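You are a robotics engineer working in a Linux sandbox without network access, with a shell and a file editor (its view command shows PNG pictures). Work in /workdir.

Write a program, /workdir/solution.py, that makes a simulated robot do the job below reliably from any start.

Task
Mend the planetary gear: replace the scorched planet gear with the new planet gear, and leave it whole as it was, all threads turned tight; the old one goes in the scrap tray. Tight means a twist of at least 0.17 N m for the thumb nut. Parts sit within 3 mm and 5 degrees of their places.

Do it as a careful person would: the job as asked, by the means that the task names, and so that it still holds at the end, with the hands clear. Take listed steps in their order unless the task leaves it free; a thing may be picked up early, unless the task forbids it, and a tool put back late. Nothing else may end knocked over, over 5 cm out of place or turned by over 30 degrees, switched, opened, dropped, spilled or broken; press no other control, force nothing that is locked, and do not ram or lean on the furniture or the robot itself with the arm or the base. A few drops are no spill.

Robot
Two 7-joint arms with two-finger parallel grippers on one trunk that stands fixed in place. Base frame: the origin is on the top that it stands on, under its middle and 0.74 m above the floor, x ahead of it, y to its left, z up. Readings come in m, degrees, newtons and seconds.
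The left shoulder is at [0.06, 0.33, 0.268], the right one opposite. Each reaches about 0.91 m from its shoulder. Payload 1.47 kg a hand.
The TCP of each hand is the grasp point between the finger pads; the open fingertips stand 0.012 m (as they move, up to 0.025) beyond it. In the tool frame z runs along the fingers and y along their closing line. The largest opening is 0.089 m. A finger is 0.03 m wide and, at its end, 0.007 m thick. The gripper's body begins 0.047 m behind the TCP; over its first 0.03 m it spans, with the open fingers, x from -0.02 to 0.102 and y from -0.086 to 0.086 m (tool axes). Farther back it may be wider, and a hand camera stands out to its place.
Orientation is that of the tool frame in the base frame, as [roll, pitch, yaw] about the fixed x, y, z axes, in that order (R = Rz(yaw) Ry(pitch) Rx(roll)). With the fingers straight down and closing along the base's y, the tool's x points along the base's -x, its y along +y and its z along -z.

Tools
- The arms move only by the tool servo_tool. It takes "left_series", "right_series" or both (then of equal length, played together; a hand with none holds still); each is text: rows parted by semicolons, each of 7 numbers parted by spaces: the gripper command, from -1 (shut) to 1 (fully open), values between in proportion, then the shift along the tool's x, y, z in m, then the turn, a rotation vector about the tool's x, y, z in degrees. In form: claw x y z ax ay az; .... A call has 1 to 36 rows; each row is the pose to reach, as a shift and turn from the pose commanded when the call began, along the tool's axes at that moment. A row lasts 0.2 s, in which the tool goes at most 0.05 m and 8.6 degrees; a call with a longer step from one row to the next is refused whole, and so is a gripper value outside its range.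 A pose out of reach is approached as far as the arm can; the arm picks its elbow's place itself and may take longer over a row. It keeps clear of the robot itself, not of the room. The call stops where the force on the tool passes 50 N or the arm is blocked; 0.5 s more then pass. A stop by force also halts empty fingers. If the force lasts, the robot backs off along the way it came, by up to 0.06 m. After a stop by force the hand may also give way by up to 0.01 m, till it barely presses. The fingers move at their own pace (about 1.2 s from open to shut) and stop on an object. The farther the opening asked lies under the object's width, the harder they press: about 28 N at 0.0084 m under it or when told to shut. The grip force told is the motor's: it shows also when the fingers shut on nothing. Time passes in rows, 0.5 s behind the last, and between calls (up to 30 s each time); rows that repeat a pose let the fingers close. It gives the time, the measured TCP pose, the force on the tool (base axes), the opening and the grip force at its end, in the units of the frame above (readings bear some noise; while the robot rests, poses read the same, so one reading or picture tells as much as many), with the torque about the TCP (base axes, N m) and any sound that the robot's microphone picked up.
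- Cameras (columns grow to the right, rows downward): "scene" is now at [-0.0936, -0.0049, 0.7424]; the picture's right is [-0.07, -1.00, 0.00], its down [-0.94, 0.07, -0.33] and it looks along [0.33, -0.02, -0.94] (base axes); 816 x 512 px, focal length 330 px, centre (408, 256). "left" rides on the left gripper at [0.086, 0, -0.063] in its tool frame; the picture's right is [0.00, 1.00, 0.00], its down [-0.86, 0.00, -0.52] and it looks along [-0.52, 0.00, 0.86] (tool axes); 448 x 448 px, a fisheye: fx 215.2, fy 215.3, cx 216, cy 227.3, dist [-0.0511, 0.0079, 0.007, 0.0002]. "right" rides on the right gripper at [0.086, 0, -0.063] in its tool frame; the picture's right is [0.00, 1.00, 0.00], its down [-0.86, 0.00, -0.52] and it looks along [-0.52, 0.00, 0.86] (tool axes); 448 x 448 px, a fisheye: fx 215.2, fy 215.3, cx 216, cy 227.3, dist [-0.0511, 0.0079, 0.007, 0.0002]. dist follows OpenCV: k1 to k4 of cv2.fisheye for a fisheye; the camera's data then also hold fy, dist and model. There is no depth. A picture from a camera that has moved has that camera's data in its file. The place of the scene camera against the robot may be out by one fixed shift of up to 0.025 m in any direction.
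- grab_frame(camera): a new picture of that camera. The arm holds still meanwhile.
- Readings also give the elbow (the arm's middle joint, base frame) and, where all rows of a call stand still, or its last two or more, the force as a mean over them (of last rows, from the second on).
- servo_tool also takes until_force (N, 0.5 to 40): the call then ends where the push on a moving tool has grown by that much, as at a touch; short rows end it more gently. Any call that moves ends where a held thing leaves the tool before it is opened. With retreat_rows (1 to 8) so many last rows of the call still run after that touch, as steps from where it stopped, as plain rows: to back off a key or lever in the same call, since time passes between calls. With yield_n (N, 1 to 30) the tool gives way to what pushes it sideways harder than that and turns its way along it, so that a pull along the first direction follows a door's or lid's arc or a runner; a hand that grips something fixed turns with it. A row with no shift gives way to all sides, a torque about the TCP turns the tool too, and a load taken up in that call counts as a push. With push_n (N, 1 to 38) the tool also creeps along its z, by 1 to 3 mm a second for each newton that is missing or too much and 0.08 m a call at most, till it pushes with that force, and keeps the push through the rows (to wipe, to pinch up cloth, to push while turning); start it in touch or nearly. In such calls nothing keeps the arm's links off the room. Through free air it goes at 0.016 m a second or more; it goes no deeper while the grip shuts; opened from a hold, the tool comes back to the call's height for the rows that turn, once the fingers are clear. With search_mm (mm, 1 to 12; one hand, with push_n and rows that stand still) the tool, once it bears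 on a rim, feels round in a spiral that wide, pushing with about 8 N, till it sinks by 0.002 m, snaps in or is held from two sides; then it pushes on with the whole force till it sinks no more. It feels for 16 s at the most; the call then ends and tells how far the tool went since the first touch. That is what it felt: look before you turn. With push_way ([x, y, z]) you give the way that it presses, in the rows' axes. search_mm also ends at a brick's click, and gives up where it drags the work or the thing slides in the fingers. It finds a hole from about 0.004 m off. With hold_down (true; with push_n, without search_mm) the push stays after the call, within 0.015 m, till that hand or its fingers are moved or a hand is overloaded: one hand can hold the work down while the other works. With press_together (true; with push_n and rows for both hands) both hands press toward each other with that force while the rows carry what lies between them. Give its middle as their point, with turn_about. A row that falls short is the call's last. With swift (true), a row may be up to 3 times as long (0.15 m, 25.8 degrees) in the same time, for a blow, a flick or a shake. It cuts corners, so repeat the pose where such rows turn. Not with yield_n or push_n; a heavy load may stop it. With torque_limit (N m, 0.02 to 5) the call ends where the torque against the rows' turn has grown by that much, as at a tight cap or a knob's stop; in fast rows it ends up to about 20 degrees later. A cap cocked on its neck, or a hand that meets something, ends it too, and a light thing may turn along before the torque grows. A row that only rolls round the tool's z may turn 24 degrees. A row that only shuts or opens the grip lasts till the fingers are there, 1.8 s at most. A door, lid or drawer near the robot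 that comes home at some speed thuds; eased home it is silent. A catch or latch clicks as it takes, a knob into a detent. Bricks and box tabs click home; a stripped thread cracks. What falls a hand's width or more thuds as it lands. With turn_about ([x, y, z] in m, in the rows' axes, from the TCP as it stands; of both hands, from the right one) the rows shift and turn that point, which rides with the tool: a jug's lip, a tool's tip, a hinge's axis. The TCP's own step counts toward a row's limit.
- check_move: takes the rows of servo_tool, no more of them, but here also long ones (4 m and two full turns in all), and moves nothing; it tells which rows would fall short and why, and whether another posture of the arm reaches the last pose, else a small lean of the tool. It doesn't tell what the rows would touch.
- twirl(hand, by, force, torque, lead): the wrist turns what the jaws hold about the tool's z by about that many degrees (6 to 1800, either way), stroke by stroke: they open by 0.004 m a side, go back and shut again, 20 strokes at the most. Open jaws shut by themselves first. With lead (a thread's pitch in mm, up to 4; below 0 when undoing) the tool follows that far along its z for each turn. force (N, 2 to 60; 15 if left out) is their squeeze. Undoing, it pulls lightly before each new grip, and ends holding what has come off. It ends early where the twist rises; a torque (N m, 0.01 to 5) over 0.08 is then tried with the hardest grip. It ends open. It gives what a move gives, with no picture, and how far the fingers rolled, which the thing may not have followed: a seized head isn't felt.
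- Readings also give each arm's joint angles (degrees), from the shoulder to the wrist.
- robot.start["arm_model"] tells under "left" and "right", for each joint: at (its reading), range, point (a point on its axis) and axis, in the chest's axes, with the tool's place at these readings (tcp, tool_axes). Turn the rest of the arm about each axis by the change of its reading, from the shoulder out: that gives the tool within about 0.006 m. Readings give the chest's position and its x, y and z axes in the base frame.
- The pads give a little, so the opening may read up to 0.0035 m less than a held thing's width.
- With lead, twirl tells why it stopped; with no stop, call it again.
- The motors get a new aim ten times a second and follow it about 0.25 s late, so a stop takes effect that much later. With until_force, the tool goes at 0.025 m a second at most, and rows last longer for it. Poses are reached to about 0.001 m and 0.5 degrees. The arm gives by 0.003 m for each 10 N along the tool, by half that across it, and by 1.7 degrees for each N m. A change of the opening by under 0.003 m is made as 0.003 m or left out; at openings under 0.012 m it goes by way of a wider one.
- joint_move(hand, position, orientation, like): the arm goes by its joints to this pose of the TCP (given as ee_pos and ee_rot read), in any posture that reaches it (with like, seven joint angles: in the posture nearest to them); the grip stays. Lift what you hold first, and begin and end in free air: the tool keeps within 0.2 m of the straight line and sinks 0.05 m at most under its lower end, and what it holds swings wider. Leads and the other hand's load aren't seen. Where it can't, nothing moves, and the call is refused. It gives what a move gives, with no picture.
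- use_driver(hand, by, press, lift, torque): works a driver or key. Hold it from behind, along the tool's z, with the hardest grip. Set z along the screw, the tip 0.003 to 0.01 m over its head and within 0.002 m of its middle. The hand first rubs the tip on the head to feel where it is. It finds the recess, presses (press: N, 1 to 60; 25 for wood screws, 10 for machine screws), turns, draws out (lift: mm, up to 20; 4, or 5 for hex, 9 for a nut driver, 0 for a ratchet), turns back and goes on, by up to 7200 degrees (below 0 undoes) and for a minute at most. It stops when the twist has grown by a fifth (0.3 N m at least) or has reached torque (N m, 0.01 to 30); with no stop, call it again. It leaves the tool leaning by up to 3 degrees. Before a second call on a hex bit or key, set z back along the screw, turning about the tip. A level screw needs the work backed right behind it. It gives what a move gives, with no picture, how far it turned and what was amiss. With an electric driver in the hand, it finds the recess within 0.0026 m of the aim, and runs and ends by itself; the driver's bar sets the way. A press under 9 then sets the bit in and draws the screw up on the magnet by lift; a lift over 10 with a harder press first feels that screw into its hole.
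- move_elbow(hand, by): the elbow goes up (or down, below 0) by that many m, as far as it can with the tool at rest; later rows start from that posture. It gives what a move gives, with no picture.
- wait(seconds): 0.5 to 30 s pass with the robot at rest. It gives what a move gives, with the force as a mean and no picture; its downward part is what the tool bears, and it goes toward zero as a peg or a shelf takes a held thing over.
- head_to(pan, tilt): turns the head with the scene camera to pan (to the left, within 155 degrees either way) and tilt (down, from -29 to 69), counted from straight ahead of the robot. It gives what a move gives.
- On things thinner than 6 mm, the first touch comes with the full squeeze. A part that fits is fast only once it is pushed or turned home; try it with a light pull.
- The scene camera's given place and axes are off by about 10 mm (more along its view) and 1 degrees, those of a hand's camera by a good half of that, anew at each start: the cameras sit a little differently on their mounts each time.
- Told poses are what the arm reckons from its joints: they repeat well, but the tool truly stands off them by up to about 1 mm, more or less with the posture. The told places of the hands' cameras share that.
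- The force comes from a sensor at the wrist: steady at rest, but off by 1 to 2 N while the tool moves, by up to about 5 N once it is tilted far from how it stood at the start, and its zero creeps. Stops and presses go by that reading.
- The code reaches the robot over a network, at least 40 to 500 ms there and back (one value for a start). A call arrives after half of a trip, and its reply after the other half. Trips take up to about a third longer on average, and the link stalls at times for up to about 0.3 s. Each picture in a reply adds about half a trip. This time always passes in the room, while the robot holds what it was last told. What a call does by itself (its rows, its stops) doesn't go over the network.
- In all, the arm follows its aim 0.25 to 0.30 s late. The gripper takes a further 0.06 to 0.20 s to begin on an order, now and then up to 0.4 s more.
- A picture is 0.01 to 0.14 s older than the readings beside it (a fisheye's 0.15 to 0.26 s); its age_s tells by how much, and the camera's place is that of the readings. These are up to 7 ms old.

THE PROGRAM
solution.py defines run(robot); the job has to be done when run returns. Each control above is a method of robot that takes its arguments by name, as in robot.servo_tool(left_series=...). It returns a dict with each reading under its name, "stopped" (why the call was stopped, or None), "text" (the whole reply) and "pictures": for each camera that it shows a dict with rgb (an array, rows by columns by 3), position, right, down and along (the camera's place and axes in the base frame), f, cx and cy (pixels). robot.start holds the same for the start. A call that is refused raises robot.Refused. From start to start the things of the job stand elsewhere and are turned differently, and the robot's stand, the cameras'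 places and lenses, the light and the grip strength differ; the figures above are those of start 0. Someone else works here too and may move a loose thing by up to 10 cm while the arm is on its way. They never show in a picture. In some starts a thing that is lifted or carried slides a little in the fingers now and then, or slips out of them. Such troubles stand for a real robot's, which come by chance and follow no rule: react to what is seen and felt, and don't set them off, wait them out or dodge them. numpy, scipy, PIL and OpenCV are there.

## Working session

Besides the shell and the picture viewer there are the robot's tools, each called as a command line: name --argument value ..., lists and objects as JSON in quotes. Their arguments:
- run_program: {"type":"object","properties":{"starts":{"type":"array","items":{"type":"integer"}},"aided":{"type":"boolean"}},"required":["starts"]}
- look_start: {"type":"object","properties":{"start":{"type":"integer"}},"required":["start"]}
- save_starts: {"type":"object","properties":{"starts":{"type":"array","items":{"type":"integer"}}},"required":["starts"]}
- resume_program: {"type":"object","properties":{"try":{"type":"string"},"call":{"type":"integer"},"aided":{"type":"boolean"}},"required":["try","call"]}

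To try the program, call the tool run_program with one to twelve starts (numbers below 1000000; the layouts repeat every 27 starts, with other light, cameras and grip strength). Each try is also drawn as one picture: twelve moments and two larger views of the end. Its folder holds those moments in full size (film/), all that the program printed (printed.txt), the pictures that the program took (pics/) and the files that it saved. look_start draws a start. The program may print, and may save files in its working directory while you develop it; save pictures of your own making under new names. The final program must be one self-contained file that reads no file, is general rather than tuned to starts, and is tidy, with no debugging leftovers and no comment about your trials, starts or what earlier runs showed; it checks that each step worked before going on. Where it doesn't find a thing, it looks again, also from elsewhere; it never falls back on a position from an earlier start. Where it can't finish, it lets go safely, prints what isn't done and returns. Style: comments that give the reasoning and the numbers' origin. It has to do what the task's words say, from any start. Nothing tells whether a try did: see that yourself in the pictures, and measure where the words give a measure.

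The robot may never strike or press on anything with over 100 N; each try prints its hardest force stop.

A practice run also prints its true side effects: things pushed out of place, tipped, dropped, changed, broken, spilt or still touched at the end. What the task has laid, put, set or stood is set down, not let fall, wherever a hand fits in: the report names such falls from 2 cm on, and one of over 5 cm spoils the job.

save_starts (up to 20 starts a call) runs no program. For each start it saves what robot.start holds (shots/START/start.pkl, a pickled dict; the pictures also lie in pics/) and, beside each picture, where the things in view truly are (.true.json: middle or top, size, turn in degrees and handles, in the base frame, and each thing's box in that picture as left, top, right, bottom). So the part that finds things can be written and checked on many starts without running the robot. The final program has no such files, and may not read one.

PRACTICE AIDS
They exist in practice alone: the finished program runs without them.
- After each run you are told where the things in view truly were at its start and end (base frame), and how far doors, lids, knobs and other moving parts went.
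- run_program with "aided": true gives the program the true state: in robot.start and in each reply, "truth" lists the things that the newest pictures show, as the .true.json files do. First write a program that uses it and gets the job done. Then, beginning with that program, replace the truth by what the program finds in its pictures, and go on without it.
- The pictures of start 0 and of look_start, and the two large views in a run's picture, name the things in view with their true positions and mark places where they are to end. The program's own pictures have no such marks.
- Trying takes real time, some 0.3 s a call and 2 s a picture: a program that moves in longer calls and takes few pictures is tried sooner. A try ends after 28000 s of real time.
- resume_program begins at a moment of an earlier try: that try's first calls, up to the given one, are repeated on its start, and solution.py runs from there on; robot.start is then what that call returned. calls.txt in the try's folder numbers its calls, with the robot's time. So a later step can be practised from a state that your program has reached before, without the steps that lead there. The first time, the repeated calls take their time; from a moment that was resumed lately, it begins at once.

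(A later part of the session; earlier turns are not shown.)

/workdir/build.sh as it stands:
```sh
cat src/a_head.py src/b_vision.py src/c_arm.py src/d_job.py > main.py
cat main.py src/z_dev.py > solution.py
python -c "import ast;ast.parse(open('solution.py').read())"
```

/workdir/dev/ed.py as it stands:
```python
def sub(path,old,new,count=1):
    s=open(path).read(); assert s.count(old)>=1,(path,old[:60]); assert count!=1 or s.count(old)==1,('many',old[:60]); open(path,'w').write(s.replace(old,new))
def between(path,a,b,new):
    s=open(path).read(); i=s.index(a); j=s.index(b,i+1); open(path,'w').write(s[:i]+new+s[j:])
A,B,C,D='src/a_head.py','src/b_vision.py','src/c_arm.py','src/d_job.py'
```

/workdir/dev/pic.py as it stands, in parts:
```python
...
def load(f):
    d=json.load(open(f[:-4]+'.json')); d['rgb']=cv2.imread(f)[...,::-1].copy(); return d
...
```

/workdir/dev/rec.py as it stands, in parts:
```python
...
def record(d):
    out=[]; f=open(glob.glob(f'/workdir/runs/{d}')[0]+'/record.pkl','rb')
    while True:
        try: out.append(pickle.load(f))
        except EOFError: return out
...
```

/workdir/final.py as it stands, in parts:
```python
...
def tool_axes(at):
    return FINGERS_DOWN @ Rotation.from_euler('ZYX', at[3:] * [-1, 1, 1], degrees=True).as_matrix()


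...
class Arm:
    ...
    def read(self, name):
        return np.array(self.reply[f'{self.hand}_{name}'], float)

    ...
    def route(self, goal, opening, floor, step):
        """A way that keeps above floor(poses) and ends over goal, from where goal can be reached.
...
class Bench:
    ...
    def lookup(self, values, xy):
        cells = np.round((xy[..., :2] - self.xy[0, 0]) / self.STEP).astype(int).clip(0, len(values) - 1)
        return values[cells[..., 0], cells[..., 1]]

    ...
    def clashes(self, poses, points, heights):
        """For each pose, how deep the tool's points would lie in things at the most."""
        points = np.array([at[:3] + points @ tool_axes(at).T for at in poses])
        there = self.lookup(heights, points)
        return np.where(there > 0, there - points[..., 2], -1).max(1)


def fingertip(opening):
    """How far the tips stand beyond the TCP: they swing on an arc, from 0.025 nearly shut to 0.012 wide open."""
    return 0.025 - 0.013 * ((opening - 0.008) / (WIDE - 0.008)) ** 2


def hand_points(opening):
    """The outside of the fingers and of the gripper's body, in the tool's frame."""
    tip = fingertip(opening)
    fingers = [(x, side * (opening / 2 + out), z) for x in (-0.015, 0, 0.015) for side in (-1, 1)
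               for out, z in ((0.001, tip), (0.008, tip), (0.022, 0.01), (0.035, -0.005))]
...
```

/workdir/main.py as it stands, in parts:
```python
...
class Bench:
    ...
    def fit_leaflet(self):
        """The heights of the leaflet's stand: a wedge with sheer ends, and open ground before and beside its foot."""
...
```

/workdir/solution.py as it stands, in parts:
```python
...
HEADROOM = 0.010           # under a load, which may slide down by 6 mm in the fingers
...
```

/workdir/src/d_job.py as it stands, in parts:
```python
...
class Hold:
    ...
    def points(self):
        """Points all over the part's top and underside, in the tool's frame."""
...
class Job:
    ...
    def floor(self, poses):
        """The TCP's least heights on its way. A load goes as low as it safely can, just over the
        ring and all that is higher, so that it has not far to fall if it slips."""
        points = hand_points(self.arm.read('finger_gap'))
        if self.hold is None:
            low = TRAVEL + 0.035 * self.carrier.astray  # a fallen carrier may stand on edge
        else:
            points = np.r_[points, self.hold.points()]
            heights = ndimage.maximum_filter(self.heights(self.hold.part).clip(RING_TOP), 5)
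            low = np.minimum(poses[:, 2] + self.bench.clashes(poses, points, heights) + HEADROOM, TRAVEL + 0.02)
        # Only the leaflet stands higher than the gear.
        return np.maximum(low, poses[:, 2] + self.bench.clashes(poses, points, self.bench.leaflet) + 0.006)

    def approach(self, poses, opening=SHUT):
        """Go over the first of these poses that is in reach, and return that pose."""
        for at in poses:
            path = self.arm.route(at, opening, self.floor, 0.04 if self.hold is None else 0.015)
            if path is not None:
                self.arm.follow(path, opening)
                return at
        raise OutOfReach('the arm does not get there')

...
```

```bash
cd /workdir && cat > /tmp/fk.py <<'EOF'
import pickle,sys,glob,numpy as np
sys.path[:0]=['/workdir','/workdir/dev']
from scipy.spatial.transform import Rotation as R
from scipy import ndimage
import main as M
from main import *
B=pickle.load(open('/workdir/dev/benches.pkl','rb')); lay={}
for d,b in B.items(): lay[int(d.split('start')[1])%27]=b
def fk(m,q):
    P=np.array(m['point']+[m['tcp']],float); A=np.array(m['axis'],float)
    for k in range(7):
        r=R.from_rotvec(A[k]*np.radians(q[k]-m['at'][k])).as_matrix()
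        P[k+1:]=(P[k+1:]-P[k])@r.T+P[k]; A[k+1:]=A[k+1:]@r.T
    return P+[0,0,0.268]
out=[]
for p in sys.argv[1:]:
  for d in sorted(glob.glob(f'/workdir/runs/{p}')):
    L=int(d.split('start')[1])%27
    if L not in lay: continue
    b=lay[L]; b.leaflet=b.fit_leaflet()
    lf=np.c_[b.xy[b.leaflet>0][::3],b.leaflet[b.leaflet>0][::3]]
    f=open(d+'/record.pkl','rb'); s=pickle.load(f)[2]; k=0
    while True:
        try: n,kw,r=pickle.load(f)
        except EOFError: break
        k+=1
        if n!='servo_tool' or not isinstance(r,dict): continue
        h='left' if 'left_series' in kw else 'right'
        P=fk(s['arm_model'][h],r[h+'_joint angles'])
        seg=np.r_[np.linspace(P[3],P[5],12),np.linspace(P[5],P[6],4)]
        dist=np.linalg.norm(seg[:,None]-lf[None],axis=-1).min()
        axes=R.from_euler('xyz',r[h+'_ee_rot'],degrees=True).as_matrix(); tcp=np.array(r[h+'_ee_pos'])
        out.append((d.split('/')[-1],k,L,h,dist,tcp,axes,P))
pickle.dump(out,open('/tmp/fk.pkl','wb'))
pickle.dump({k:(b.xy,b.leaflet) for k,b in lay.items()},open('/tmp/lay.pkl','wb'))
for o in sorted(out,key=lambda o:o[4])[:40]:
    print(o[0],o[1],o[3],'%.3f'%o[4],o[5].round(3),'tilt %.0f'%np.degrees(np.arccos(-o[6][2,2])),'wrist',o[7][5].round(2),'elbow',o[7][3].round(2))
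EOF
python /tmp/fk.py '050_*' '049_*' '048_*' '047_*' '046_*' '045_*' '044_*'
```

```text
Traceback (most recent call last):
  File "/tmp/fk.py", line 20, in <module>
    b=lay[L]; b.leaflet=b.fit_leaflet()
                        ~~~~~~~~~~~~~^^
  File "/workdir/main.py", line 907, in fit_leaflet
    note('margin', 'leaflet', best)
    ^^^^
NameError: name 'note' is not defined. Did you mean: 'None'?
```

```bash
cd /workdir && sed -i 's/^from main import \*/from main import *\nM.note=lambda *a:None/' /tmp/fk.py && sed -i 's/    b=lay\[L\]; b.leaflet=b.fit_leaflet()/    b=lay[L]/' /tmp/fk.py && sed -i 's/^def fk/for b in lay.values(): b.leaflet=b.fit_leaflet()\ndef fk/' /tmp/fk.py && time python /tmp/fk.py '050_*' '049_*' '048_*' '047_*' '046_*' '045_*' '044_*'
```

```text
050_start16 629 left 0.005 [ 0.255 -0.246  0.031] tilt 60 wrist [ 0.45 -0.19  0.2 ] elbow [0.24 0.09 0.24]
050_start16 628 left 0.005 [ 0.255 -0.246  0.03 ] tilt 60 wrist [ 0.44 -0.19  0.19] elbow [0.24 0.09 0.24]
050_start16 556 left 0.006 [ 0.255 -0.247  0.031] tilt 60 wrist [ 0.45 -0.18  0.19] elbow [0.24 0.1  0.24]
050_start16 557 left 0.006 [ 0.255 -0.247  0.031] tilt 60 wrist [ 0.45 -0.18  0.19] elbow [0.24 0.1  0.24]
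050_start16 555 left 0.006 [ 0.255 -0.247  0.058] tilt 60 wrist [ 0.45 -0.19  0.22] elbow [0.25 0.1  0.27]
050_start16 558 left 0.008 [ 0.254 -0.247  0.071] tilt 60 wrist [ 0.45 -0.18  0.23] elbow [0.25 0.1  0.29]
050_start16 559 left 0.008 [ 0.255 -0.247  0.071] tilt 60 wrist [ 0.45 -0.18  0.23] elbow [0.25 0.1  0.29]
050_start16 631 left 0.010 [ 0.255 -0.246  0.071] tilt 60 wrist [ 0.44 -0.19  0.24] elbow [0.23 0.09 0.28]
050_start16 552 left 0.010 [ 0.255 -0.247  0.068] tilt 60 wrist [ 0.45 -0.18  0.23] elbow [0.25 0.1  0.28]
050_start16 630 left 0.011 [ 0.255 -0.246  0.07 ] tilt 60 wrist [ 0.44 -0.19  0.24] elbow [0.23 0.09 0.28]
050_start16 624 left 0.012 [ 0.255 -0.246  0.068] tilt 60 wrist [ 0.44 -0.19  0.23] elbow [0.23 0.09 0.28]
050_start16 627 left 0.012 [ 0.256 -0.246  0.058] tilt 60 wrist [ 0.44 -0.19  0.22] elbow [0.23 0.09 0.28]
050_start16 560 left 0.026 [ 0.256 -0.247  0.125] tilt 60 wrist [ 0.45 -0.18  0.28] elbow [0.25 0.11 0.31]
049_start16 1156 left 0.028 [ 0.336 -0.236  0.078] tilt 42 wrist [ 0.47 -0.17  0.29] elbow [0.25 0.1  0.3 ]
050_start16 632 left 0.035 [ 0.255 -0.246  0.125] tilt 60 wrist [ 0.45 -0.19  0.29] elbow [0.23 0.09 0.32]
049_start16 1153 left 0.036 [ 0.335 -0.235  0.089] tilt 42 wrist [ 0.47 -0.17  0.3 ] elbow [0.25 0.1  0.3 ]
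048_start3 1672 left 0.038 [0.064 0.047 0.129] tilt 0 wrist [-0.    0.08  0.38] elbow [-0.21  0.26  0.15]
048_start3 1485 left 0.039 [0.064 0.047 0.129] tilt 0 wrist [-0.    0.08  0.38] elbow [-0.21  0.26  0.15]
048_start3 987 left 0.047 [0.092 0.014 0.13 ] tilt 0 wrist [0.02 0.05 0.38] elbow [-0.23  0.26  0.25]
048_start3 1206 left 0.047 [0.093 0.016 0.129] tilt 0 wrist [0.02 0.05 0.38] elbow [-0.23  0.26  0.25]
049_start16 215 left 0.048 [ 0.341 -0.219  0.031] tilt 12 wrist [ 0.37 -0.15  0.28] elbow [0.27 0.16 0.39]
048_start3 1204 left 0.049 [0.093 0.016 0.129] tilt 1 wrist [0.02 0.05 0.38] elbow [-0.23  0.26  0.25]
048_start3 1205 left 0.049 [0.093 0.016 0.129] tilt 1 wrist [0.02 0.05 0.38] elbow [-0.23  0.26  0.25]
049_start16 216 left 0.049 [ 0.341 -0.219  0.032] tilt 12 wrist [ 0.37 -0.15  0.28] elbow [0.27 0.16 0.39]
048_start3 1203 left 0.050 [0.093 0.016 0.129] tilt 1 wrist [0.02 0.05 0.38] elbow [-0.23  0.26  0.25]
048_start3 985 left 0.050 [0.092 0.014 0.129] tilt 1 wrist [0.02 0.05 0.38] elbow [-0.23  0.26  0.26]
048_start3 986 left 0.050 [0.092 0.014 0.129] tilt 1 wrist [0.02 0.05 0.38] elbow [-0.23  0.26  0.26]
048_start3 984 left 0.050 [0.093 0.014 0.13 ] tilt 1 wrist [0.02 0.05 0.38] elbow [-0.23  0.26  0.25]
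049_start16 214 left 0.053 [ 0.34  -0.219  0.039] tilt 12 wrist [ 0.37 -0.15  0.29] elbow [0.27 0.16 0.39]
049_start16 925 left 0.062 [ 0.387 -0.209  0.054] tilt 2 wrist [ 0.35 -0.13  0.3 ] elbow [0.2  0.14 0.45]
049_start16 924 left 0.063 [ 0.387 -0.21   0.053] tilt 2 wrist [ 0.35 -0.13  0.3 ] elbow [0.2  0.14 0.45]
049_start16 217 left 0.068 [ 0.341 -0.219  0.061] tilt 12 wrist [ 0.37 -0.16  0.31] elbow [0.27 0.17 0.4 ]
049_start16 927 left 0.070 [ 0.387 -0.188  0.105] tilt 0 wrist [ 0.35 -0.12  0.35] elbow [0.19 0.16 0.48]
047_start10 486 right 0.074 [ 0.226 -0.208  0.135] tilt 0 wrist [ 0.15 -0.19  0.38] elbow [-0.18 -0.16  0.28]
050_start16 201 left 0.079 [ 0.26  -0.181  0.033] tilt 11 wrist [ 0.29 -0.07  0.26] elbow [0.3  0.25 0.42]
050_start16 202 left 0.079 [ 0.26  -0.181  0.033] tilt 11 wrist [ 0.29 -0.07  0.26] elbow [0.3  0.25 0.42]
049_start16 928 left 0.079 [ 0.386 -0.188  0.126] tilt 0 wrist [ 0.35 -0.12  0.37] elbow [0.18 0.17 0.48]
047_start10 485 right 0.080 [ 0.23  -0.211  0.135] tilt 0 wrist [ 0.16 -0.19  0.38] elbow [-0.18 -0.16  0.29]
049_start16 929 left 0.081 [ 0.387 -0.188  0.125] tilt 0 wrist [ 0.35 -0.12  0.37] elbow [0.19 0.17 0.48]
049_start16 926 left 0.083 [ 0.383 -0.201  0.105] tilt 0 wrist [ 0.35 -0.13  0.35] elbow [0.19 0.16 0.47]
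real	0m35.950s
user	0m32.419s
sys	0m3.563s
```

```bash
cd /workdir && cat > /tmp/fk2.py <<'EOF'
import pickle,numpy as np
from scipy import ndimage
out=pickle.load(open('/tmp/fk.pkl','rb')); lay=pickle.load(open('/tmp/lay.pkl','rb'))
for size,drop in ((31,0.06),(41,0.06),(41,0.08),(51,0.06),(51,0.08)):
    dil={k:ndimage.maximum_filter(v[1],size) for k,v in lay.items()}
    res=[]
    for d,k,L,h,dist,tcp,axes,P in out:
        xy=lay[L][0]; base=np.array([0.06,0.33 if h=='left' else -0.33])
        w=tcp-0.25*axes[:,2]
        pts=w[:2]+np.linspace(0,0.6,7)[:,None]*(base-w[:2])
        c=np.round((pts-xy[0,0])/0.004).astype(int).clip(0,len(xy)-1)
        top=dil[L][c[:,0],c[:,1]].max()
        res.append((top-(w[2]-drop) if top>0 else -1,dist,d,k,tcp.round(3)))
    ok=[r for r in res if r[0]<0 and not r[2].startswith('048_start3')]
    nat=[r for r in res if r[2][:3] in('044','045')]
    print(size,drop,'min passing',[(round(r[1],3),r[2],r[3]) for r in sorted(ok,key=lambda r:r[1])[:3]],'flagged',sum(r[0]>0 for r in res),'of',len(res),'natural',sum(r[0]>0 for r in nat),max(r[0] for r in nat).round(3), 'nat min dist',min(r[1] for r in nat).round(3))
EOF
python /tmp/fk2.py
```

```text
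31 0.06 min passing [(np.float64(0.07), '049_start16', 927), (np.float64(0.074), '047_start10', 486), (np.float64(0.079), '050_start16', 201)] flagged 25 of 16077 natural 0 -0.207 nat min dist 0.139
41 0.06 min passing [(np.float64(0.07), '049_start16', 927), (np.float64(0.074), '047_start10', 486), (np.float64(0.079), '050_start16', 201)] flagged 40 of 16077 natural 0 -0.166 nat min dist 0.139
41 0.08 min passing [(np.float64(0.07), '049_start16', 927), (np.float64(0.074), '047_start10', 486), (np.float64(0.079), '050_start16', 201)] flagged 60 of 16077 natural 0 -0.146 nat min dist 0.139
51 0.06 min passing [(np.float64(0.07), '049_start16', 927), (np.float64(0.074), '047_start10', 486), (np.float64(0.079), '049_start16', 928)] flagged 82 of 16077 natural 0 -0.123 nat min dist 0.139
51 0.08 min passing [(np.float64(0.07), '049_start16', 927), (np.float64(0.074), '047_start10', 486), (np.float64(0.079), '049_start16', 928)] flagged 117 of 16077 natural 0 -0.103 nat min dist 0.139
```

```bash
cd /workdir && cat > /tmp/e5.py <<'EOF'
import sys; sys.path.insert(0,'/workdir/dev')
from ed import *
sub(C, '''        return np.where(there > 0, there - points[..., 2], -1).max(1)
''', '''        return np.where(there > 0, there - points[..., 2], -1).max(1)

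    def sweeps(self, poses, base):
        """For each pose, how deep the forearm may lie in the leaflet.

        Reaching far, it runs level from the wrist towards the arm's base. By the arm's model the wrist is
        0.25 behind the TCP and up to 0.08 aside, and the forearm is some 0.06 in radius.
        """
        wrists = np.array([at[:3] - 0.25 * tool_axes(at)[:, 2] for at in poses])
        along = wrists[:, None, :2] + np.linspace(0, 0.6, 7)[:, None] * (base - wrists[:, None, :2])
        return self.lookup(ndimage.maximum_filter(self.leaflet, 41), along).max(1) - (wrists[:, 2] - 0.06)
''')
sub(D, '''        return np.maximum(low, poses[:, 2] + self.bench.clashes(poses, points, self.bench.leaflet) + 0.006)
''', '''        deep = np.maximum(self.bench.clashes(poses, points, self.bench.leaflet), self.bench.sweeps(poses, self.arm.base))
        return np.maximum(low, poses[:, 2] + deep + 0.006)
''')
sub(D, '''        for at in poses:
            path = self.arm.route(''', '''        for at in poses:
            if self.bench.sweeps([at], self.arm.base)[0] > 0:
                continue
            path = self.arm.route(''')
sub(D, '''        points = hand_points(self.arm.read('finger_gap'))
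        if self.hold is None:''', '''        bench, points = self.bench, hand_points(self.arm.read('finger_gap'))
        if self.hold is None:''')
sub(D, "np.minimum(poses[:, 2] + self.bench.clashes(poses, points, heights) + HEADROOM", "np.minimum(poses[:, 2] + bench.clashes(poses, points, heights) + HEADROOM")
sub(D, "np.maximum(self.bench.clashes(poses, points, self.bench.leaflet), self.bench.sweeps(poses, self.arm.base))", "np.maximum(bench.clashes(poses, points, bench.leaflet), bench.sweeps(poses, self.arm.base))")
EOF
python /tmp/e5.py && sh build.sh && python dev/final.py && awk 'length>120' final.py; cp -r src old/src_v13; sed -n '/def floor/,/def crowding/p' src/d_job.py; cp final.py solution.py
```

```text
never called run
1875 lines
    def floor(self, poses):
        """The TCP's least heights on its way. A load goes as low as it safely can, just over the
        ring and all that is higher, so that it has not far to fall if it slips."""
        bench, points = self.bench, hand_points(self.arm.read('finger_gap'))
        if self.hold is None:
            low = TRAVEL + 0.035 * self.carrier.astray  # a fallen carrier may stand on edge
        else:
            points = np.r_[points, self.hold.points()]
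            heights = ndimage.maximum_filter(self.heights(self.hold.part).clip(RING_TOP), 5)
            low = np.minimum(poses[:, 2] + bench.clashes(poses, points, heights) + HEADROOM, TRAVEL + 0.02)
        # Only the leaflet stands higher than the gear.
        deep = np.maximum(bench.clashes(poses, points, bench.leaflet), bench.sweeps(poses, self.arm.base))
        return np.maximum(low, poses[:, 2] + deep + 0.006)

    def approach(self, poses, opening=SHUT):
        """Go over the first of these poses that is in reach, and return that pose."""
        for at in poses:
            if self.bench.sweeps([at], self.arm.base)[0] > 0:
                continue
            path = self.arm.route(at, opening, self.floor, 0.04 if self.hold is None else 0.015)
            if path is not None:
                self.arm.follow(path, opening)
                return at
        raise OutOfReach('the arm does not get there')

    def crowding(self, poses, part, opening):
```

```bash
cd /workdir && sed -i 's/np.linspace(0,0.6,7)/np.linspace(0.1,0.6,6)/' /tmp/fk2.py && python /tmp/fk2.py | cut -c1-260 | head -3
```

```text
31 0.06 min passing [(np.float64(0.07), '049_start16', 927), (np.float64(0.074), '047_start10', 486), (np.float64(0.079), '050_start16', 201)] flagged 25 of 16077 natural 0 -0.33 nat min dist 0.139
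41 0.06 min passing [(np.float64(0.07), '049_start16', 927), (np.float64(0.074), '047_start10', 486), (np.float64(0.079), '050_start16', 201)] flagged 38 of 16077 natural 0 -0.207 nat min dist 0.139
41 0.08 min passing [(np.float64(0.07), '049_start16', 927), (np.float64(0.074), '047_start10', 486), (np.float64(0.079), '050_start16', 201)] flagged 56 of 16077 natural 0 -0.187 nat min dist 0.139
```

```bash
cd /workdir && sed -i 's/np.linspace(0, 0.6, 7)\[:, None\] \* (base/np.linspace(0.1, 0.6, 6)[:, None] * (base/' src/c_arm.py && sh build.sh && python dev/final.py && awk 'length>120' final.py; rm -rf old/src_v13; cp -r src old/src_v13; cp final.py solution.py; cp final.py old/final_v13.py; grep -n "linspace(0.1, 0.6" solution.py; grep -nci "trial\|start [0-9]\|debug\|todo" solution.py
```

```text
never called run
1875 lines
947:        along = wrists[:, None, :2] + np.linspace(0.1, 0.6, 6)[:, None] * (base - wrists[:, None, :2])
0
```

run_program --starts '[119,122,123,124,125,126,127,128,129,130,131,132]'

```text
start 119: the program ran to its end; ended at 1074 s after 530 calls; force stops 0; side effects: none; picture: runs/051_start119/film.png
truly, at the start (base frame, m): ring gear middle [0.155, 0.035, 0.022], turned 0.0 degrees; planet gear middle [0.2, 0.035, 0.026], turned 10.0 degrees; planet gear middle [0.132, 0.074, 0.026], turned 130.0 degrees; planet gear middle [0.158, -0.159, 0.012], turned -86.0 degrees; sun gear middle [0.155, 0.035, 0.045], turned 0.0 degrees; planet carrier middle [0.166, 0.035, 0.049], turned -90.0 degrees; thumb nut middle [0.2, 0.035, 0.056], turned -90.0 degrees; thumb nut middle [0.133, 0.074, 0.056], turned -90.0 degrees; thumb nut middle [0.132, -0.004, 0.056], turned -90.0 degrees; hand wheel middle [0.155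, 0.035, 0.078], turned 0.0 degrees; scorched planet gear middle [0.133, -0.004, 0.026], turned -110.0 degrees; scrap top [0.007, -0.138, 0.004], turned -97.0 degrees; leaflet middle [0.467, -0.005, 0.133], turned -102.0 degrees
truly, at the end (base frame, m): ring gear middle [0.155, 0.035, 0.022], turned 0.0 degrees; planet gear middle [0.2, 0.035, 0.026], turned 10.0 degrees; planet gear middle [0.133, 0.074, 0.026], turned 129.0 degrees; planet gear middle [0.133, -0.004, 0.026], turned -29.0 degrees; sun gear middle [0.155, 0.035, 0.045], turned 0.0 degrees; planet carrier middle [0.167, 0.035, 0.049], turned -90.0 degrees; thumb nut middle [0.2, 0.035, 0.056], turned 9.0 degrees; thumb nut middle [0.133, 0.074, 0.056], turned -60.0 degrees; thumb nut middle [0.133, -0.004, 0.056], turned 53.0 degrees; hand wheel middle [0.155, 0.035, 0.078], turned 0.0 degrees; scorched planet gear middle [0.005, -0.14, 0.016], turned -170.0 degrees; scrap top [0.007, -0.138, 0.004], turned -97.0 degrees; leaflet middle [0.419, -0.935, 0.133], turned -90.0 degrees; vacuum gauge middle [0.21, -0.81, 0.018], turned -90.0 degrees; wheel middle [0.094, 0.86, 0.025], turned 0.0 degrees; spacer middle [0.105, 0.79, 0.027], turned -90.0 degrees
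The planetary gear is mended. Thumb nuts: 0.30 N m, 0.27 N m, 0.32 N m

start 122: the program ran to its end; ended at 1138 s after 599 calls; force stops 0; side effects: none; picture: runs/051_start122/film.png
truly, at the start (base frame, m): ring gear middle [0.145, 0.065, 0.022], turned -180.0 degrees; planet gear middle [0.1, 0.065, 0.026], turned -170.0 degrees; planet gear middle [0.168, 0.026, 0.026], turned -50.0 degrees; planet gear middle [0.283, 0.182, 0.012], turned -72.0 degrees; sun gear middle [0.145, 0.065, 0.045], turned -180.0 degrees; planet carrier middle [0.134, 0.065, 0.049], turned 90.0 degrees; thumb nut middle [0.1, 0.065, 0.056], turned 90.0 degrees; thumb nut middle [0.167, 0.026, 0.056], turned 90.0 degrees; thumb nut middle [0.168, 0.104, 0.056], turned 90.0 degrees; hand wheel middle [0.145, 0.065, 0.078], turned -180.0 degrees; scorched planet gear middle [0.167, 0.104, 0.026], turned 70.0 degrees; scrap top [0.22, 0.34, 0.004], turned 90.0 degrees; scrap tray middle [0.22, 0.34, 0.012], turned 90.0 degrees
truly, at the end (base frame, m): ring gear middle [0.145, 0.065, 0.022], turned -180.0 degrees; planet gear middle [0.1, 0.065, 0.026], turned -170.0 degrees; planet gear middle [0.167, 0.026, 0.026], turned -50.0 degrees; planet gear middle [0.168, 0.104, 0.026], turned -10.0 degrees; sun gear middle [0.145, 0.065, 0.045], turned 180.0 degrees; planet carrier middle [0.134, 0.065, 0.049], turned 90.0 degrees; thumb nut middle [0.1, 0.065, 0.056], turned -170.0 degrees; thumb nut middle [0.168, 0.026, 0.056], turned -82.0 degrees; thumb nut middle [0.167, 0.104, 0.056], turned 76.0 degrees; hand wheel middle [0.145, 0.065, 0.078], turned -180.0 degrees; scorched planet gear middle [0.219, 0.342, 0.016], turned 14.0 degrees; scrap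 top [0.22, 0.34, 0.004], turned 90.0 degrees; robot chassis middle [0.152, -0.895, 0.03], turned 90.0 degrees; gripper plate middle [0.185, 0.84, 0.024], turned 94.0 degrees; vacuum gauge middle [0.09, 0.91, 0.018], turned 90.0 degrees; wheel middle [0.206, -0.76, 0.025], turned 180.0 degrees
The planetary gear is mended. Thumb nuts: 0.28 N m, 0.31 N m, 0.29 N m

start 123: the program ran to its end; ended at 1150 s after 539 calls; force stops 0; side effects: none; picture: runs/051_start123/film.png
truly, at the start (base frame, m): ring gear middle [0.155, 0.035, 0.022], turned 0.0 degrees; planet gear middle [0.2, 0.035, 0.026], turned 10.0 degrees; planet gear middle [0.132, 0.074, 0.026], turned 130.0 degrees; planet gear middle [0.156, -0.159, 0.012], turned 120.0 degrees; sun gear middle [0.155, 0.035, 0.045], turned 0.0 degrees; planet carrier middle [0.166, 0.035, 0.049], turned -90.0 degrees; thumb nut middle [0.2, 0.035, 0.056], turned -90.0 degrees; thumb nut middle [0.133, 0.074, 0.056], turned -90.0 degrees; thumb nut middle [0.132, -0.004, 0.056], turned -90.0 degrees; hand wheel middle [0.155, 0.035, 0.078], turned 0.0 degrees; scorched planet gear middle [0.133, -0.004, 0.026], turned -110.0 degrees; scrap top [0.019, -0.173, 0.004], turned 44.0 degrees; leaflet middle [0.449, 0.026, 0.133], turned -90.0 degrees
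truly, at the end (base frame, m): ring gear middle [0.155, 0.035, 0.022], turned 0.0 degrees; planet gear middle [0.2, 0.035, 0.026], turned 10.0 degrees; planet gear middle [0.133, 0.074, 0.026], turned 130.0 degrees; planet gear middle [0.132, -0.004, 0.026], turned 170.0 degrees; sun gear middle [0.155, 0.035, 0.045], turned 0.0 degrees; planet carrier middle [0.166, 0.035, 0.049], turned -90.0 degrees; thumb nut middle [0.2, 0.035, 0.056], turned -81.0 degrees; thumb nut middle [0.133, 0.074, 0.056], turned 9.0 degrees; thumb nut middle [0.133, -0.004, 0.056], turned 57.0 degrees; hand wheel middle [0.155, 0.035, 0.078], turned 0.0 degrees; scorched planet gear middle [0.021, -0.172, 0.016], turned -168.0 degrees; scrap top [0.019, -0.173, 0.004], turned 43.0 degrees; leaflet middle [0.419, -0.935, 0.133], turned -90.0 degrees; vacuum gauge middle [0.21, -0.81, 0.018], turned -90.0 degrees; brass thumb nut middle [0.18, 0.865, 0.007], turned -90.0 degrees; wheel middle [0.094, 0.86, 0.025], turned 0.0 degrees
The planetary gear is mended. Thumb nuts: 0.30 N m, 0.28 N m, 0.31 N m

start 124: the program ran to its end; ended at 1415 s after 709 calls; force stops 0; side effects: none; picture: runs/051_start124/film.png
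truly, at the start (base frame, m): ring gear middle [0.155, 0.035, 0.022], turned 0.0 degrees; planet gear middle [0.2, 0.035, 0.026], turned 10.0 degrees; planet gear middle [0.132, 0.074, 0.026], turned 130.0 degrees; planet gear middle [0.185, -0.12, 0.012], turned -139.0 degrees; sun gear middle [0.155, 0.035, 0.045], turned 0.0 degrees; planet carrier middle [0.166, 0.035, 0.049], turned -90.0 degrees; thumb nut middle [0.2, 0.035, 0.056], turned -90.0 degrees; thumb nut middle [0.133, 0.074, 0.056], turned -90.0 degrees; thumb nut middle [0.132, -0.004, 0.056], turned -90.0 degrees; hand wheel middle [0.155, 0.035, 0.078], turned 0.0 degrees; scorched planet gear middle [0.133, -0.004, 0.026], turned -110.0 degrees; scrap top [0.022, -0.155, 0.004], turned -76.0 degrees; leaflet middle [0.349, 0.121, 0.133], turned -90.0 degrees
truly, at the end (base frame, m): ring gear middle [0.155, 0.035, 0.022], turned 0.0 degrees; bronze bush middle [0.2, 0.035, 0.025], turned -90.0 degrees; planet gear middle [0.2, 0.035, 0.026], turned 10.0 degrees; bronze bush middle [0.132, 0.074, 0.025], turned -91.0 degrees; planet gear middle [0.133, 0.074, 0.026], turned 130.0 degrees; bronze bush middle [0.133, -0.004, 0.025], turned -88.0 degrees; planet gear middle [0.133, -0.004, 0.026], turned -11.0 degrees; sun gear middle [0.155, 0.035, 0.045], turned 1.0 degrees; planet carrier middle [0.167, 0.035, 0.049], turned -90.0 degrees; thumb nut middle [0.2, 0.035, 0.056], turned 10.0 degrees; thumb nut middle [0.133, 0.074, 0.056], turned 15.0 degrees; thumb nut middle [0.133, -0.004, 0.056], turned 13.0 degrees; hand wheel middle [0.155, 0.035, 0.078], turned -22.0 degrees; scorched planet gear middle [0.021, -0.154, 0.016], turned -168.0 degrees; scrap top [0.022, -0.155, 0.004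], turned -76.0 degrees; leaflet middle [0.419, -0.935, 0.133], turned -90.0 degrees
The planetary gear is mended. Thumb nuts: 0.28 N m, 0.28 N m, 0.27 N m

start 125: the program ran to its end; ended at 1122 s after 558 calls; force stops 0; side effects: none; picture: runs/051_start125/film.png
truly, at the start (base frame, m): ring gear middle [0.155, 0.035, 0.022], turned 0.0 degrees; planet gear middle [0.2, 0.035, 0.026], turned 10.0 degrees; planet gear middle [0.133, 0.074, 0.026], turned 130.0 degrees; planet gear middle [0.149, -0.116, 0.012], turned 21.0 degrees; sun gear middle [0.155, 0.035, 0.045], turned 0.0 degrees; planet carrier middle [0.166, 0.035, 0.049], turned -90.0 degrees; thumb nut middle [0.2, 0.035, 0.056], turned -90.0 degrees; thumb nut middle [0.133, 0.074, 0.056], turned -90.0 degrees; thumb nut middle [0.132, -0.004, 0.056], turned -90.0 degrees; hand wheel middle [0.155, 0.035, 0.078], turned 0.0 degrees; scorched planet gear middle [0.132, -0.004, 0.026], turned -110.0 degrees; scrap top [0.042, -0.148, 0.004], turned 97.0 degrees; leaflet middle [0.445, 0.158, 0.133], turned -71.0 degrees; scrap tray middle [0.042, -0.148, 0.012], turned 97.0 degrees
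truly, at the end (base frame, m): ring gear middle [0.155, 0.035, 0.022], turned 0.0 degrees; planet gear middle [0.2, 0.035, 0.026], turned 10.0 degrees; planet gear middle [0.133, 0.074, 0.026], turned 129.0 degrees; planet gear middle [0.132, -0.004, 0.026], turned 91.0 degrees; sun gear middle [0.155, 0.035, 0.045], turned 0.0 degrees; planet carrier middle [0.166, 0.034, 0.049], turned -90.0 degrees; thumb nut middle [0.2, 0.035, 0.056], turned 119.0 degrees; thumb nut middle [0.133, 0.074, 0.056], turned 2.0 degrees; thumb nut middle [0.132, -0.004, 0.056], turned 10.0 degrees; hand wheel middle [0.155, 0.035, 0.078], turned 0.0 degrees; scorched planet gear middle [0.039, -0.148, 0.016], turned -168.0 degrees; scrap top [0.042, -0.148, 0.004], turned 97.0 degrees; leaflet middle [0.418, -0.935, 0.133], turned -90.0 degrees; vacuum gauge middle [0.21, -0.81, 0.018], turned -90.0 degrees; wheel middle [0.095, 0.86, 0.025], turned 0.0 degrees; gauge stand middle [0.21, -0.81, 0.005], turned -90.0 degrees
The planetary gear is mended. Thumb nuts: 0.31 N m, 0.26 N m, 0.26 N m

start 126: the program ran to its end; ended at 1088 s after 517 calls; force stops 0; side effects: none; picture: runs/051_start126/film.png
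truly, at the start (base frame, m): ring gear middle [0.145, -0.035, 0.022], turned -180.0 degrees; planet gear middle [0.1, -0.035, 0.026], turned -170.0 degrees; planet gear middle [0.168, -0.074, 0.026], turned -50.0 degrees; planet gear middle [0.116, 0.167, 0.012], turned 130.0 degrees; sun gear middle [0.145, -0.035, 0.045], turned -180.0 degrees; planet carrier middle [0.134, -0.035, 0.049], turned 90.0 degrees; thumb nut middle [0.1, -0.035, 0.056], turned 90.0 degrees; thumb nut middle [0.167, -0.074, 0.056], turned 90.0 degrees; thumb nut middle [0.168, 0.004, 0.056], turned 90.0 degrees; hand wheel middle [0.145, -0.035, 0.078], turned -180.0 degrees; scorched planet gear middle [0.167, 0.004, 0.026], turned 70.0 degrees; scrap top [0.22, 0.24, 0.004], turned 90.0 degrees; scrap tray middle [0.22, 0.24, 0.012], turned 90.0 degrees
truly, at the end (base frame, m): ring gear middle [0.145, -0.035, 0.022], turned -180.0 degrees; planet gear middle [0.1, -0.035, 0.026], turned -170.0 degrees; planet gear middle [0.168, -0.074, 0.026], turned -50.0 degrees; planet gear middle [0.167, 0.005, 0.026], turned -169.0 degrees; sun gear middle [0.145, -0.035, 0.045], turned -180.0 degrees; planet carrier middle [0.133, -0.035, 0.049], turned 90.0 degrees; thumb nut middle [0.1, -0.035, 0.056], turned 171.0 degrees; thumb nut middle [0.167, -0.074, 0.056], turned -166.0 degrees; thumb nut middle [0.167, 0.004, 0.056], turned 101.0 degrees; hand wheel middle [0.145, -0.035, 0.078], turned -180.0 degrees; scorched planet gear middle [0.217, 0.238, 0.016], turned 11.0 degrees; scrap top [0.22, 0.24, 0.004], turned 90.0 degrees; wheel middle [0.206, -0.86, 0.025], turned 180.0 degrees; spacer middle [0.195, -0.79, 0.027], turned 90.0 degrees; wheel chock middle [0.205, -0.86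, 0.004], turned 90.0 degrees; gear motor middle [0.285, -0.857, 0.01], turned -90.0 degrees
The planetary gear is mended. Thumb nuts: 0.28 N m, 0.32 N m, 0.27 N m

start 127: the program ran to its end; ended at 1134 s after 581 calls; force stops 0; side effects: none; picture: runs/051_start127/film.png
truly, at the start (base frame, m): ring gear middle [0.155, 0.035, 0.022], turned 0.0 degrees; planet gear middle [0.2, 0.035, 0.026], turned 10.0 degrees; planet gear middle [0.133, 0.074, 0.026], turned 130.0 degrees; planet gear middle [0.221, -0.125, 0.012], turned -88.0 degrees; sun gear middle [0.155, 0.035, 0.045], turned 0.0 degrees; planet carrier middle [0.166, 0.035, 0.049], turned -90.0 degrees; thumb nut middle [0.2, 0.035, 0.056], turned -90.0 degrees; thumb nut middle [0.133, 0.074, 0.056], turned -90.0 degrees; thumb nut middle [0.132, -0.004, 0.056], turned -90.0 degrees; hand wheel middle [0.155, 0.035, 0.078], turned 0.0 degrees; scorched planet gear middle [0.132, -0.004, 0.026], turned -110.0 degrees; scrap top [0.04, -0.17, 0.004], turned -65.0 degrees; leaflet middle [0.454, 0.001, 0.133], turned -104.0 degrees
truly, at the end (base frame, m): ring gear middle [0.155, 0.035, 0.022], turned 0.0 degrees; planet gear middle [0.2, 0.035, 0.026], turned 10.0 degrees; planet gear middle [0.133, 0.074, 0.026], turned 130.0 degrees; planet gear middle [0.133, -0.004, 0.026], turned -29.0 degrees; sun gear middle [0.155, 0.035, 0.045], turned 0.0 degrees; planet carrier middle [0.166, 0.035, 0.049], turned -90.0 degrees; thumb nut middle [0.2, 0.035, 0.056], turned 168.0 degrees; thumb nut middle [0.133, 0.074, 0.056], turned 87.0 degrees; thumb nut middle [0.132, -0.004, 0.056], turned 30.0 degrees; hand wheel middle [0.155, 0.035, 0.078], turned 0.0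 degrees; scorched planet gear middle [0.038, -0.173, 0.016], turned -170.0 degrees; scrap top [0.04, -0.17, 0.004], turned -65.0 degrees; leaflet middle [0.418, -0.935, 0.133], turned -90.0 degrees; vacuum gauge middle [0.21, -0.81, 0.018], turned -90.0 degrees; gauge stand middle [0.21, -0.81, 0.005], turned -90.0 degrees; leaflet middle [0.449, 0.995, 0.133], turned -90.0 degrees
The planetary gear is mended. Thumb nuts: 0.28 N m, 0.33 N m, 0.30 N m

start 128: the program ran to its end; ended at 1075 s after 531 calls; force stops 0; side effects: none; picture: runs/051_start128/film.png
truly, at the start (base frame, m): ring gear middle [0.155, 0.035, 0.022], turned 0.0 degrees; planet gear middle [0.2, 0.035, 0.026], turned 10.0 degrees; planet gear middle [0.133, 0.074, 0.026], turned 130.0 degrees; planet gear middle [0.141, -0.095, 0.012], turned 67.0 degrees; sun gear middle [0.155, 0.035, 0.045], turned 0.0 degrees; planet carrier middle [0.166, 0.035, 0.049], turned -90.0 degrees; thumb nut middle [0.2, 0.035, 0.056], turned -90.0 degrees; thumb nut middle [0.133, 0.074, 0.056], turned -90.0 degrees; thumb nut middle [0.132, -0.004, 0.056], turned -90.0 degrees; hand wheel middle [0.155, 0.035, 0.078], turned 0.0 degrees; scorched planet gear middle [0.132, -0.004, 0.026], turned -110.0 degrees; scrap top [0.012, -0.157, 0.004], turned -68.0 degrees; leaflet middle [0.489, 0.1, 0.133], turned -96.0 degrees
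truly, at the end (base frame, m): ring gear middle [0.155, 0.035, 0.022], turned 0.0 degrees; planet gear middle [0.2, 0.035, 0.026], turned 10.0 degrees; planet gear middle [0.133, 0.074, 0.026], turned 130.0 degrees; planet gear middle [0.132, -0.004, 0.026], turned 129.0 degrees; sun gear middle [0.155, 0.035, 0.045], turned 0.0 degrees; planet carrier middle [0.166, 0.034, 0.049], turned -90.0 degrees; thumb nut middle [0.2, 0.035, 0.056], turned 12.0 degrees; thumb nut middle [0.133, 0.074, 0.056], turned 57.0 degrees; thumb nut middle [0.132, -0.004, 0.056], turned -54.0 degrees; hand wheel middle [0.155, 0.035, 0.078], turned 0.0 degrees; scorched planet gear middle [0.011, -0.157, 0.016], turned -169.0 degrees; scrap top [0.012, -0.157, 0.004], turned -68.0 degrees; leaflet middle [0.418, -0.935, 0.133], turned -90.0 degrees; vacuum gauge middle [0.21, -0.81, 0.018], turned -90.0 degrees; brass thumb nut middle [0.18, 0.865, 0.007], turned -90.0 degrees; wheel middle [0.095, 0.86, 0.025], turned 0.0 degrees
The planetary gear is mended. Thumb nuts: 0.29 N m, 0.30 N m, 0.28 N m

start 129: the program ran to its end; ended at 1184 s after 578 calls; force stops 0; side effects: none; picture: runs/051_start129/film.png
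truly, at the start (base frame, m): ring gear middle [0.155, 0.035, 0.022], turned 0.0 degrees; planet gear middle [0.2, 0.035, 0.026], turned 10.0 degrees; planet gear middle [0.133, 0.074, 0.026], turned 130.0 degrees; planet gear middle [0.044, -0.095, 0.012], turned 85.0 degrees; sun gear middle [0.155, 0.035, 0.045], turned 0.0 degrees; planet carrier middle [0.166, 0.035, 0.049], turned -90.0 degrees; thumb nut middle [0.2, 0.035, 0.056], turned -90.0 degrees; thumb nut middle [0.133, 0.074, 0.056], turned -90.0 degrees; thumb nut middle [0.132, -0.004, 0.056], turned -90.0 degrees; hand wheel middle [0.155, 0.035, 0.078], turned 0.0 degrees; scorched planet gear middle [0.132, -0.004, 0.026], turned -110.0 degrees; scrap top [0.109, -0.209, 0.004], turned -167.0 degrees; leaflet middle [0.439, -0.03, 0.133], turned -84.0 degrees; scrap tray middle [0.109, -0.209, 0.012], turned -167.0 degrees
truly, at the end (base frame, m): ring gear middle [0.155, 0.035, 0.022], turned 0.0 degrees; planet gear middle [0.2, 0.035, 0.026], turned 9.0 degrees; planet gear middle [0.133, 0.074, 0.026], turned 129.0 degrees; planet gear middle [0.133, -0.005, 0.026], turned 149.0 degrees; sun gear middle [0.155, 0.035, 0.045], turned 1.0 degrees; planet carrier middle [0.167, 0.035, 0.049], turned -90.0 degrees; thumb nut middle [0.2, 0.035, 0.056], turned 58.0 degrees; thumb nut middle [0.133, 0.074, 0.056], turned -83.0 degrees; thumb nut middle [0.132, -0.004, 0.056], turned 10.0 degrees; hand wheel middle [0.155, 0.035, 0.078], turned 0.0 degrees; scorched planet gear middle [0.109, -0.208, 0.016], turned -148.0 degrees; scrap top [0.109, -0.209, 0.004], turned -167.0 degrees; leaflet middle [0.418, -0.935, 0.133], turned -90.0 degrees; vacuum gauge middle [0.21, -0.81, 0.018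], turned -90.0 degrees; spacer middle [0.105, 0.79, 0.027], turned -90.0 degrees; gauge stand middle [0.21, -0.81, 0.005], turned -90.0 degrees
The planetary gear is mended. Thumb nuts: 0.29 N m, 0.33 N m, 0.29 N m

start 130: the program ran to its end; ended at 1287 s after 619 calls; force stops 0; side effects: none; picture: runs/051_start130/film.png
truly, at the start (base frame, m): ring gear middle [0.155, 0.035, 0.022], turned 0.0 degrees; planet gear middle [0.2, 0.035, 0.026], turned 10.0 degrees; planet gear middle [0.133, 0.074, 0.026], turned 130.0 degrees; planet gear middle [0.21, -0.113, 0.012], turned -23.0 degrees; sun gear middle [0.155, 0.035, 0.045], turned 0.0 degrees; planet carrier middle [0.166, 0.035, 0.049], turned -90.0 degrees; thumb nut middle [0.2, 0.035, 0.056], turned -90.0 degrees; thumb nut middle [0.133, 0.074, 0.056], turned -90.0 degrees; thumb nut middle [0.132, -0.004, 0.056], turned -90.0 degrees; hand wheel middle [0.155, 0.035, 0.078], turned 0.0 degrees; scorched planet gear middle [0.132, -0.004, 0.026], turned -110.0 degrees; scrap top [0.074, -0.147, 0.004], turned -2.0 degrees; leaflet middle [0.426, 0.116, 0.133], turned -105.0 degrees
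truly, at the end (base frame, m): ring gear middle [0.155, 0.035, 0.022], turned 0.0 degrees; planet gear middle [0.2, 0.035, 0.026], turned 10.0 degrees; planet gear middle [0.132, 0.074, 0.026], turned 130.0 degrees; planet gear middle [0.133, -0.004, 0.026], turned 110.0 degrees; sun gear middle [0.155, 0.035, 0.045], turned 0.0 degrees; planet carrier middle [0.166, 0.035, 0.049], turned -89.0 degrees; thumb nut middle [0.2, 0.035, 0.056], turned 21.0 degrees; thumb nut middle [0.133, 0.074, 0.056], turned 13.0 degrees; thumb nut middle [0.132, -0.004, 0.056], turned 78.0 degrees; hand wheel middle [0.155, 0.035, 0.078], turned -11.0 degrees; scorched planet gear middle [0.075, -0.148, 0.016], turned -169.0 degrees; scrap top [0.074, -0.147, 0.004], turned -2.0 degrees; leaflet middle [0.418, -0.935, 0.133], turned -90.0 degrees; vacuum gauge middle [0.21, -0.81, 0.018], turned -90.0 degrees; wheel middle [0.095, 0.86, 0.025], turned 0.0 degrees; spacer middle [0.105, 0.79, 0.027], turned -90.0 degrees
The planetary gear is mended. Thumb nuts: 0.29 N m, 0.28 N m, 0.28 N m

start 131: the program ran to its end; ended at 1201 s after 684 calls; force stops 0; side effects: none; picture: runs/051_start131/film.png
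truly, at the start (base frame, m): ring gear middle [0.155, 0.035, 0.022], turned 0.0 degrees; planet gear middle [0.2, 0.035, 0.026], turned 10.0 degrees; planet gear middle [0.133, 0.074, 0.026], turned 130.0 degrees; planet gear middle [0.007, 0.165, 0.012], turned -62.0 degrees; sun gear middle [0.155, 0.035, 0.045], turned 0.0 degrees; planet carrier middle [0.166, 0.035, 0.049], turned -90.0 degrees; thumb nut middle [0.2, 0.035, 0.056], turned -90.0 degrees; thumb nut middle [0.133, 0.074, 0.056], turned -90.0 degrees; thumb nut middle [0.132, -0.004, 0.056], turned -90.0 degrees; hand wheel middle [0.155, 0.035, 0.078], turned 0.0 degrees; scorched planet gear middle [0.132, -0.004, 0.026], turned -110.0 degrees; scrap top [0.15, -0.195, 0.004], turned 81.0 degrees; leaflet middle [0.448, 0.159, 0.133], turned -93.0 degrees; scrap tray middle [0.15, -0.195, 0.012], turned 81.0 degrees
truly, at the end (base frame, m): ring gear middle [0.155, 0.035, 0.022], turned 0.0 degrees; planet gear middle [0.2, 0.035, 0.026], turned 10.0 degrees; planet gear middle [0.133, 0.074, 0.026], turned 130.0 degrees; planet gear middle [0.132, -0.004, 0.026], turned -10.0 degrees; sun gear middle [0.155, 0.035, 0.045], turned 0.0 degrees; planet carrier middle [0.166, 0.035, 0.049], turned -90.0 degrees; thumb nut middle [0.2, 0.035, 0.056], turned 10.0 degrees; thumb nut middle [0.133, 0.074, 0.056], turned 54.0 degrees; thumb nut middle [0.132, -0.004, 0.056], turned 13.0 degrees; hand wheel middle [0.155, 0.035, 0.078], turned 0.0 degrees; scorched planet gear middle [0.162, -0.174, 0.016], turned -169.0 degrees; scrap top [0.15, -0.195, 0.004], turned 81.0 degrees; leaflet middle [0.418, -0.935, 0.133], turned -90.0 degrees; vacuum gauge middle [0.21, -0.81, 0.018], turned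 -90.0 degrees; motor driver middle [0.255, 0.855, 0.011], turned -90.0 degrees; gauge stand middle [0.21, -0.81, 0.005], turned -90.0 degrees
The planetary gear is mended. Thumb nuts: 0.27 N m, 0.31 N m, 0.31 N m

start 132: the program ran to its end; ended at 1341 s after 645 calls; force stops 0; side effects: none; picture: runs/051_start132/film.png
truly, at the start (base frame, m): ring gear middle [0.145, -0.035, 0.022], turned -180.0 degrees; planet gear middle [0.1, -0.035, 0.026], turned -170.0 degrees; planet gear middle [0.168, -0.074, 0.026], turned -50.0 degrees; planet gear middle [0.309, 0.117, 0.012], turned -142.0 degrees; sun gear middle [0.145, -0.035, 0.045], turned -180.0 degrees; planet carrier middle [0.134, -0.035, 0.049], turned 90.0 degrees; thumb nut middle [0.1, -0.035, 0.056], turned 90.0 degrees; thumb nut middle [0.167, -0.074, 0.056], turned 90.0 degrees; thumb nut middle [0.168, 0.004, 0.056], turned 90.0 degrees; hand wheel middle [0.145, -0.035, 0.078], turned -180.0 degrees; scorched planet gear middle [0.167, 0.004, 0.026], turned 70.0 degrees; scrap top [0.22, 0.24, 0.004], turned 90.0 degrees; scrap tray middle [0.22, 0.24, 0.012], turned 90.0 degrees
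truly, at the end (base frame, m): ring gear middle [0.145, -0.035, 0.022], turned -180.0 degrees; planet gear middle [0.1, -0.035, 0.026], turned -170.0 degrees; planet gear middle [0.167, -0.074, 0.026], turned -51.0 degrees; planet gear middle [0.167, 0.004, 0.026], turned -129.0 degrees; sun gear middle [0.145, -0.035, 0.045], turned 180.0 degrees; planet carrier middle [0.134, -0.035, 0.049], turned 90.0 degrees; thumb nut middle [0.1, -0.035, 0.056], turned -165.0 degrees; thumb nut middle [0.168, -0.074, 0.056], turned -126.0 degrees; thumb nut middle [0.167, 0.004, 0.056], turned 141.0 degrees; hand wheel middle [0.145, -0.035, 0.078], turned 180.0 degrees; scorched planet gear middle [0.217, 0.242, 0.016], turned 11.0 degrees; scrap top [0.22, 0.24, 0.004], turned 90.0 degrees; wheel middle [0.206, -0.86, 0.025], turned 180.0 degrees; spacer middle [0.195, -0.79, 0.027], turned 90.0 degrees; wheel chock middle [0.205, -0.86, 0.004], turned 90.0 degrees; gear motor middle [0.285, -0.857, 0.01], turned -90.0 degrees
The planetary gear is mended. Thumb nuts: 0.32 N m, 0.30 N m, 0.35 N m
```

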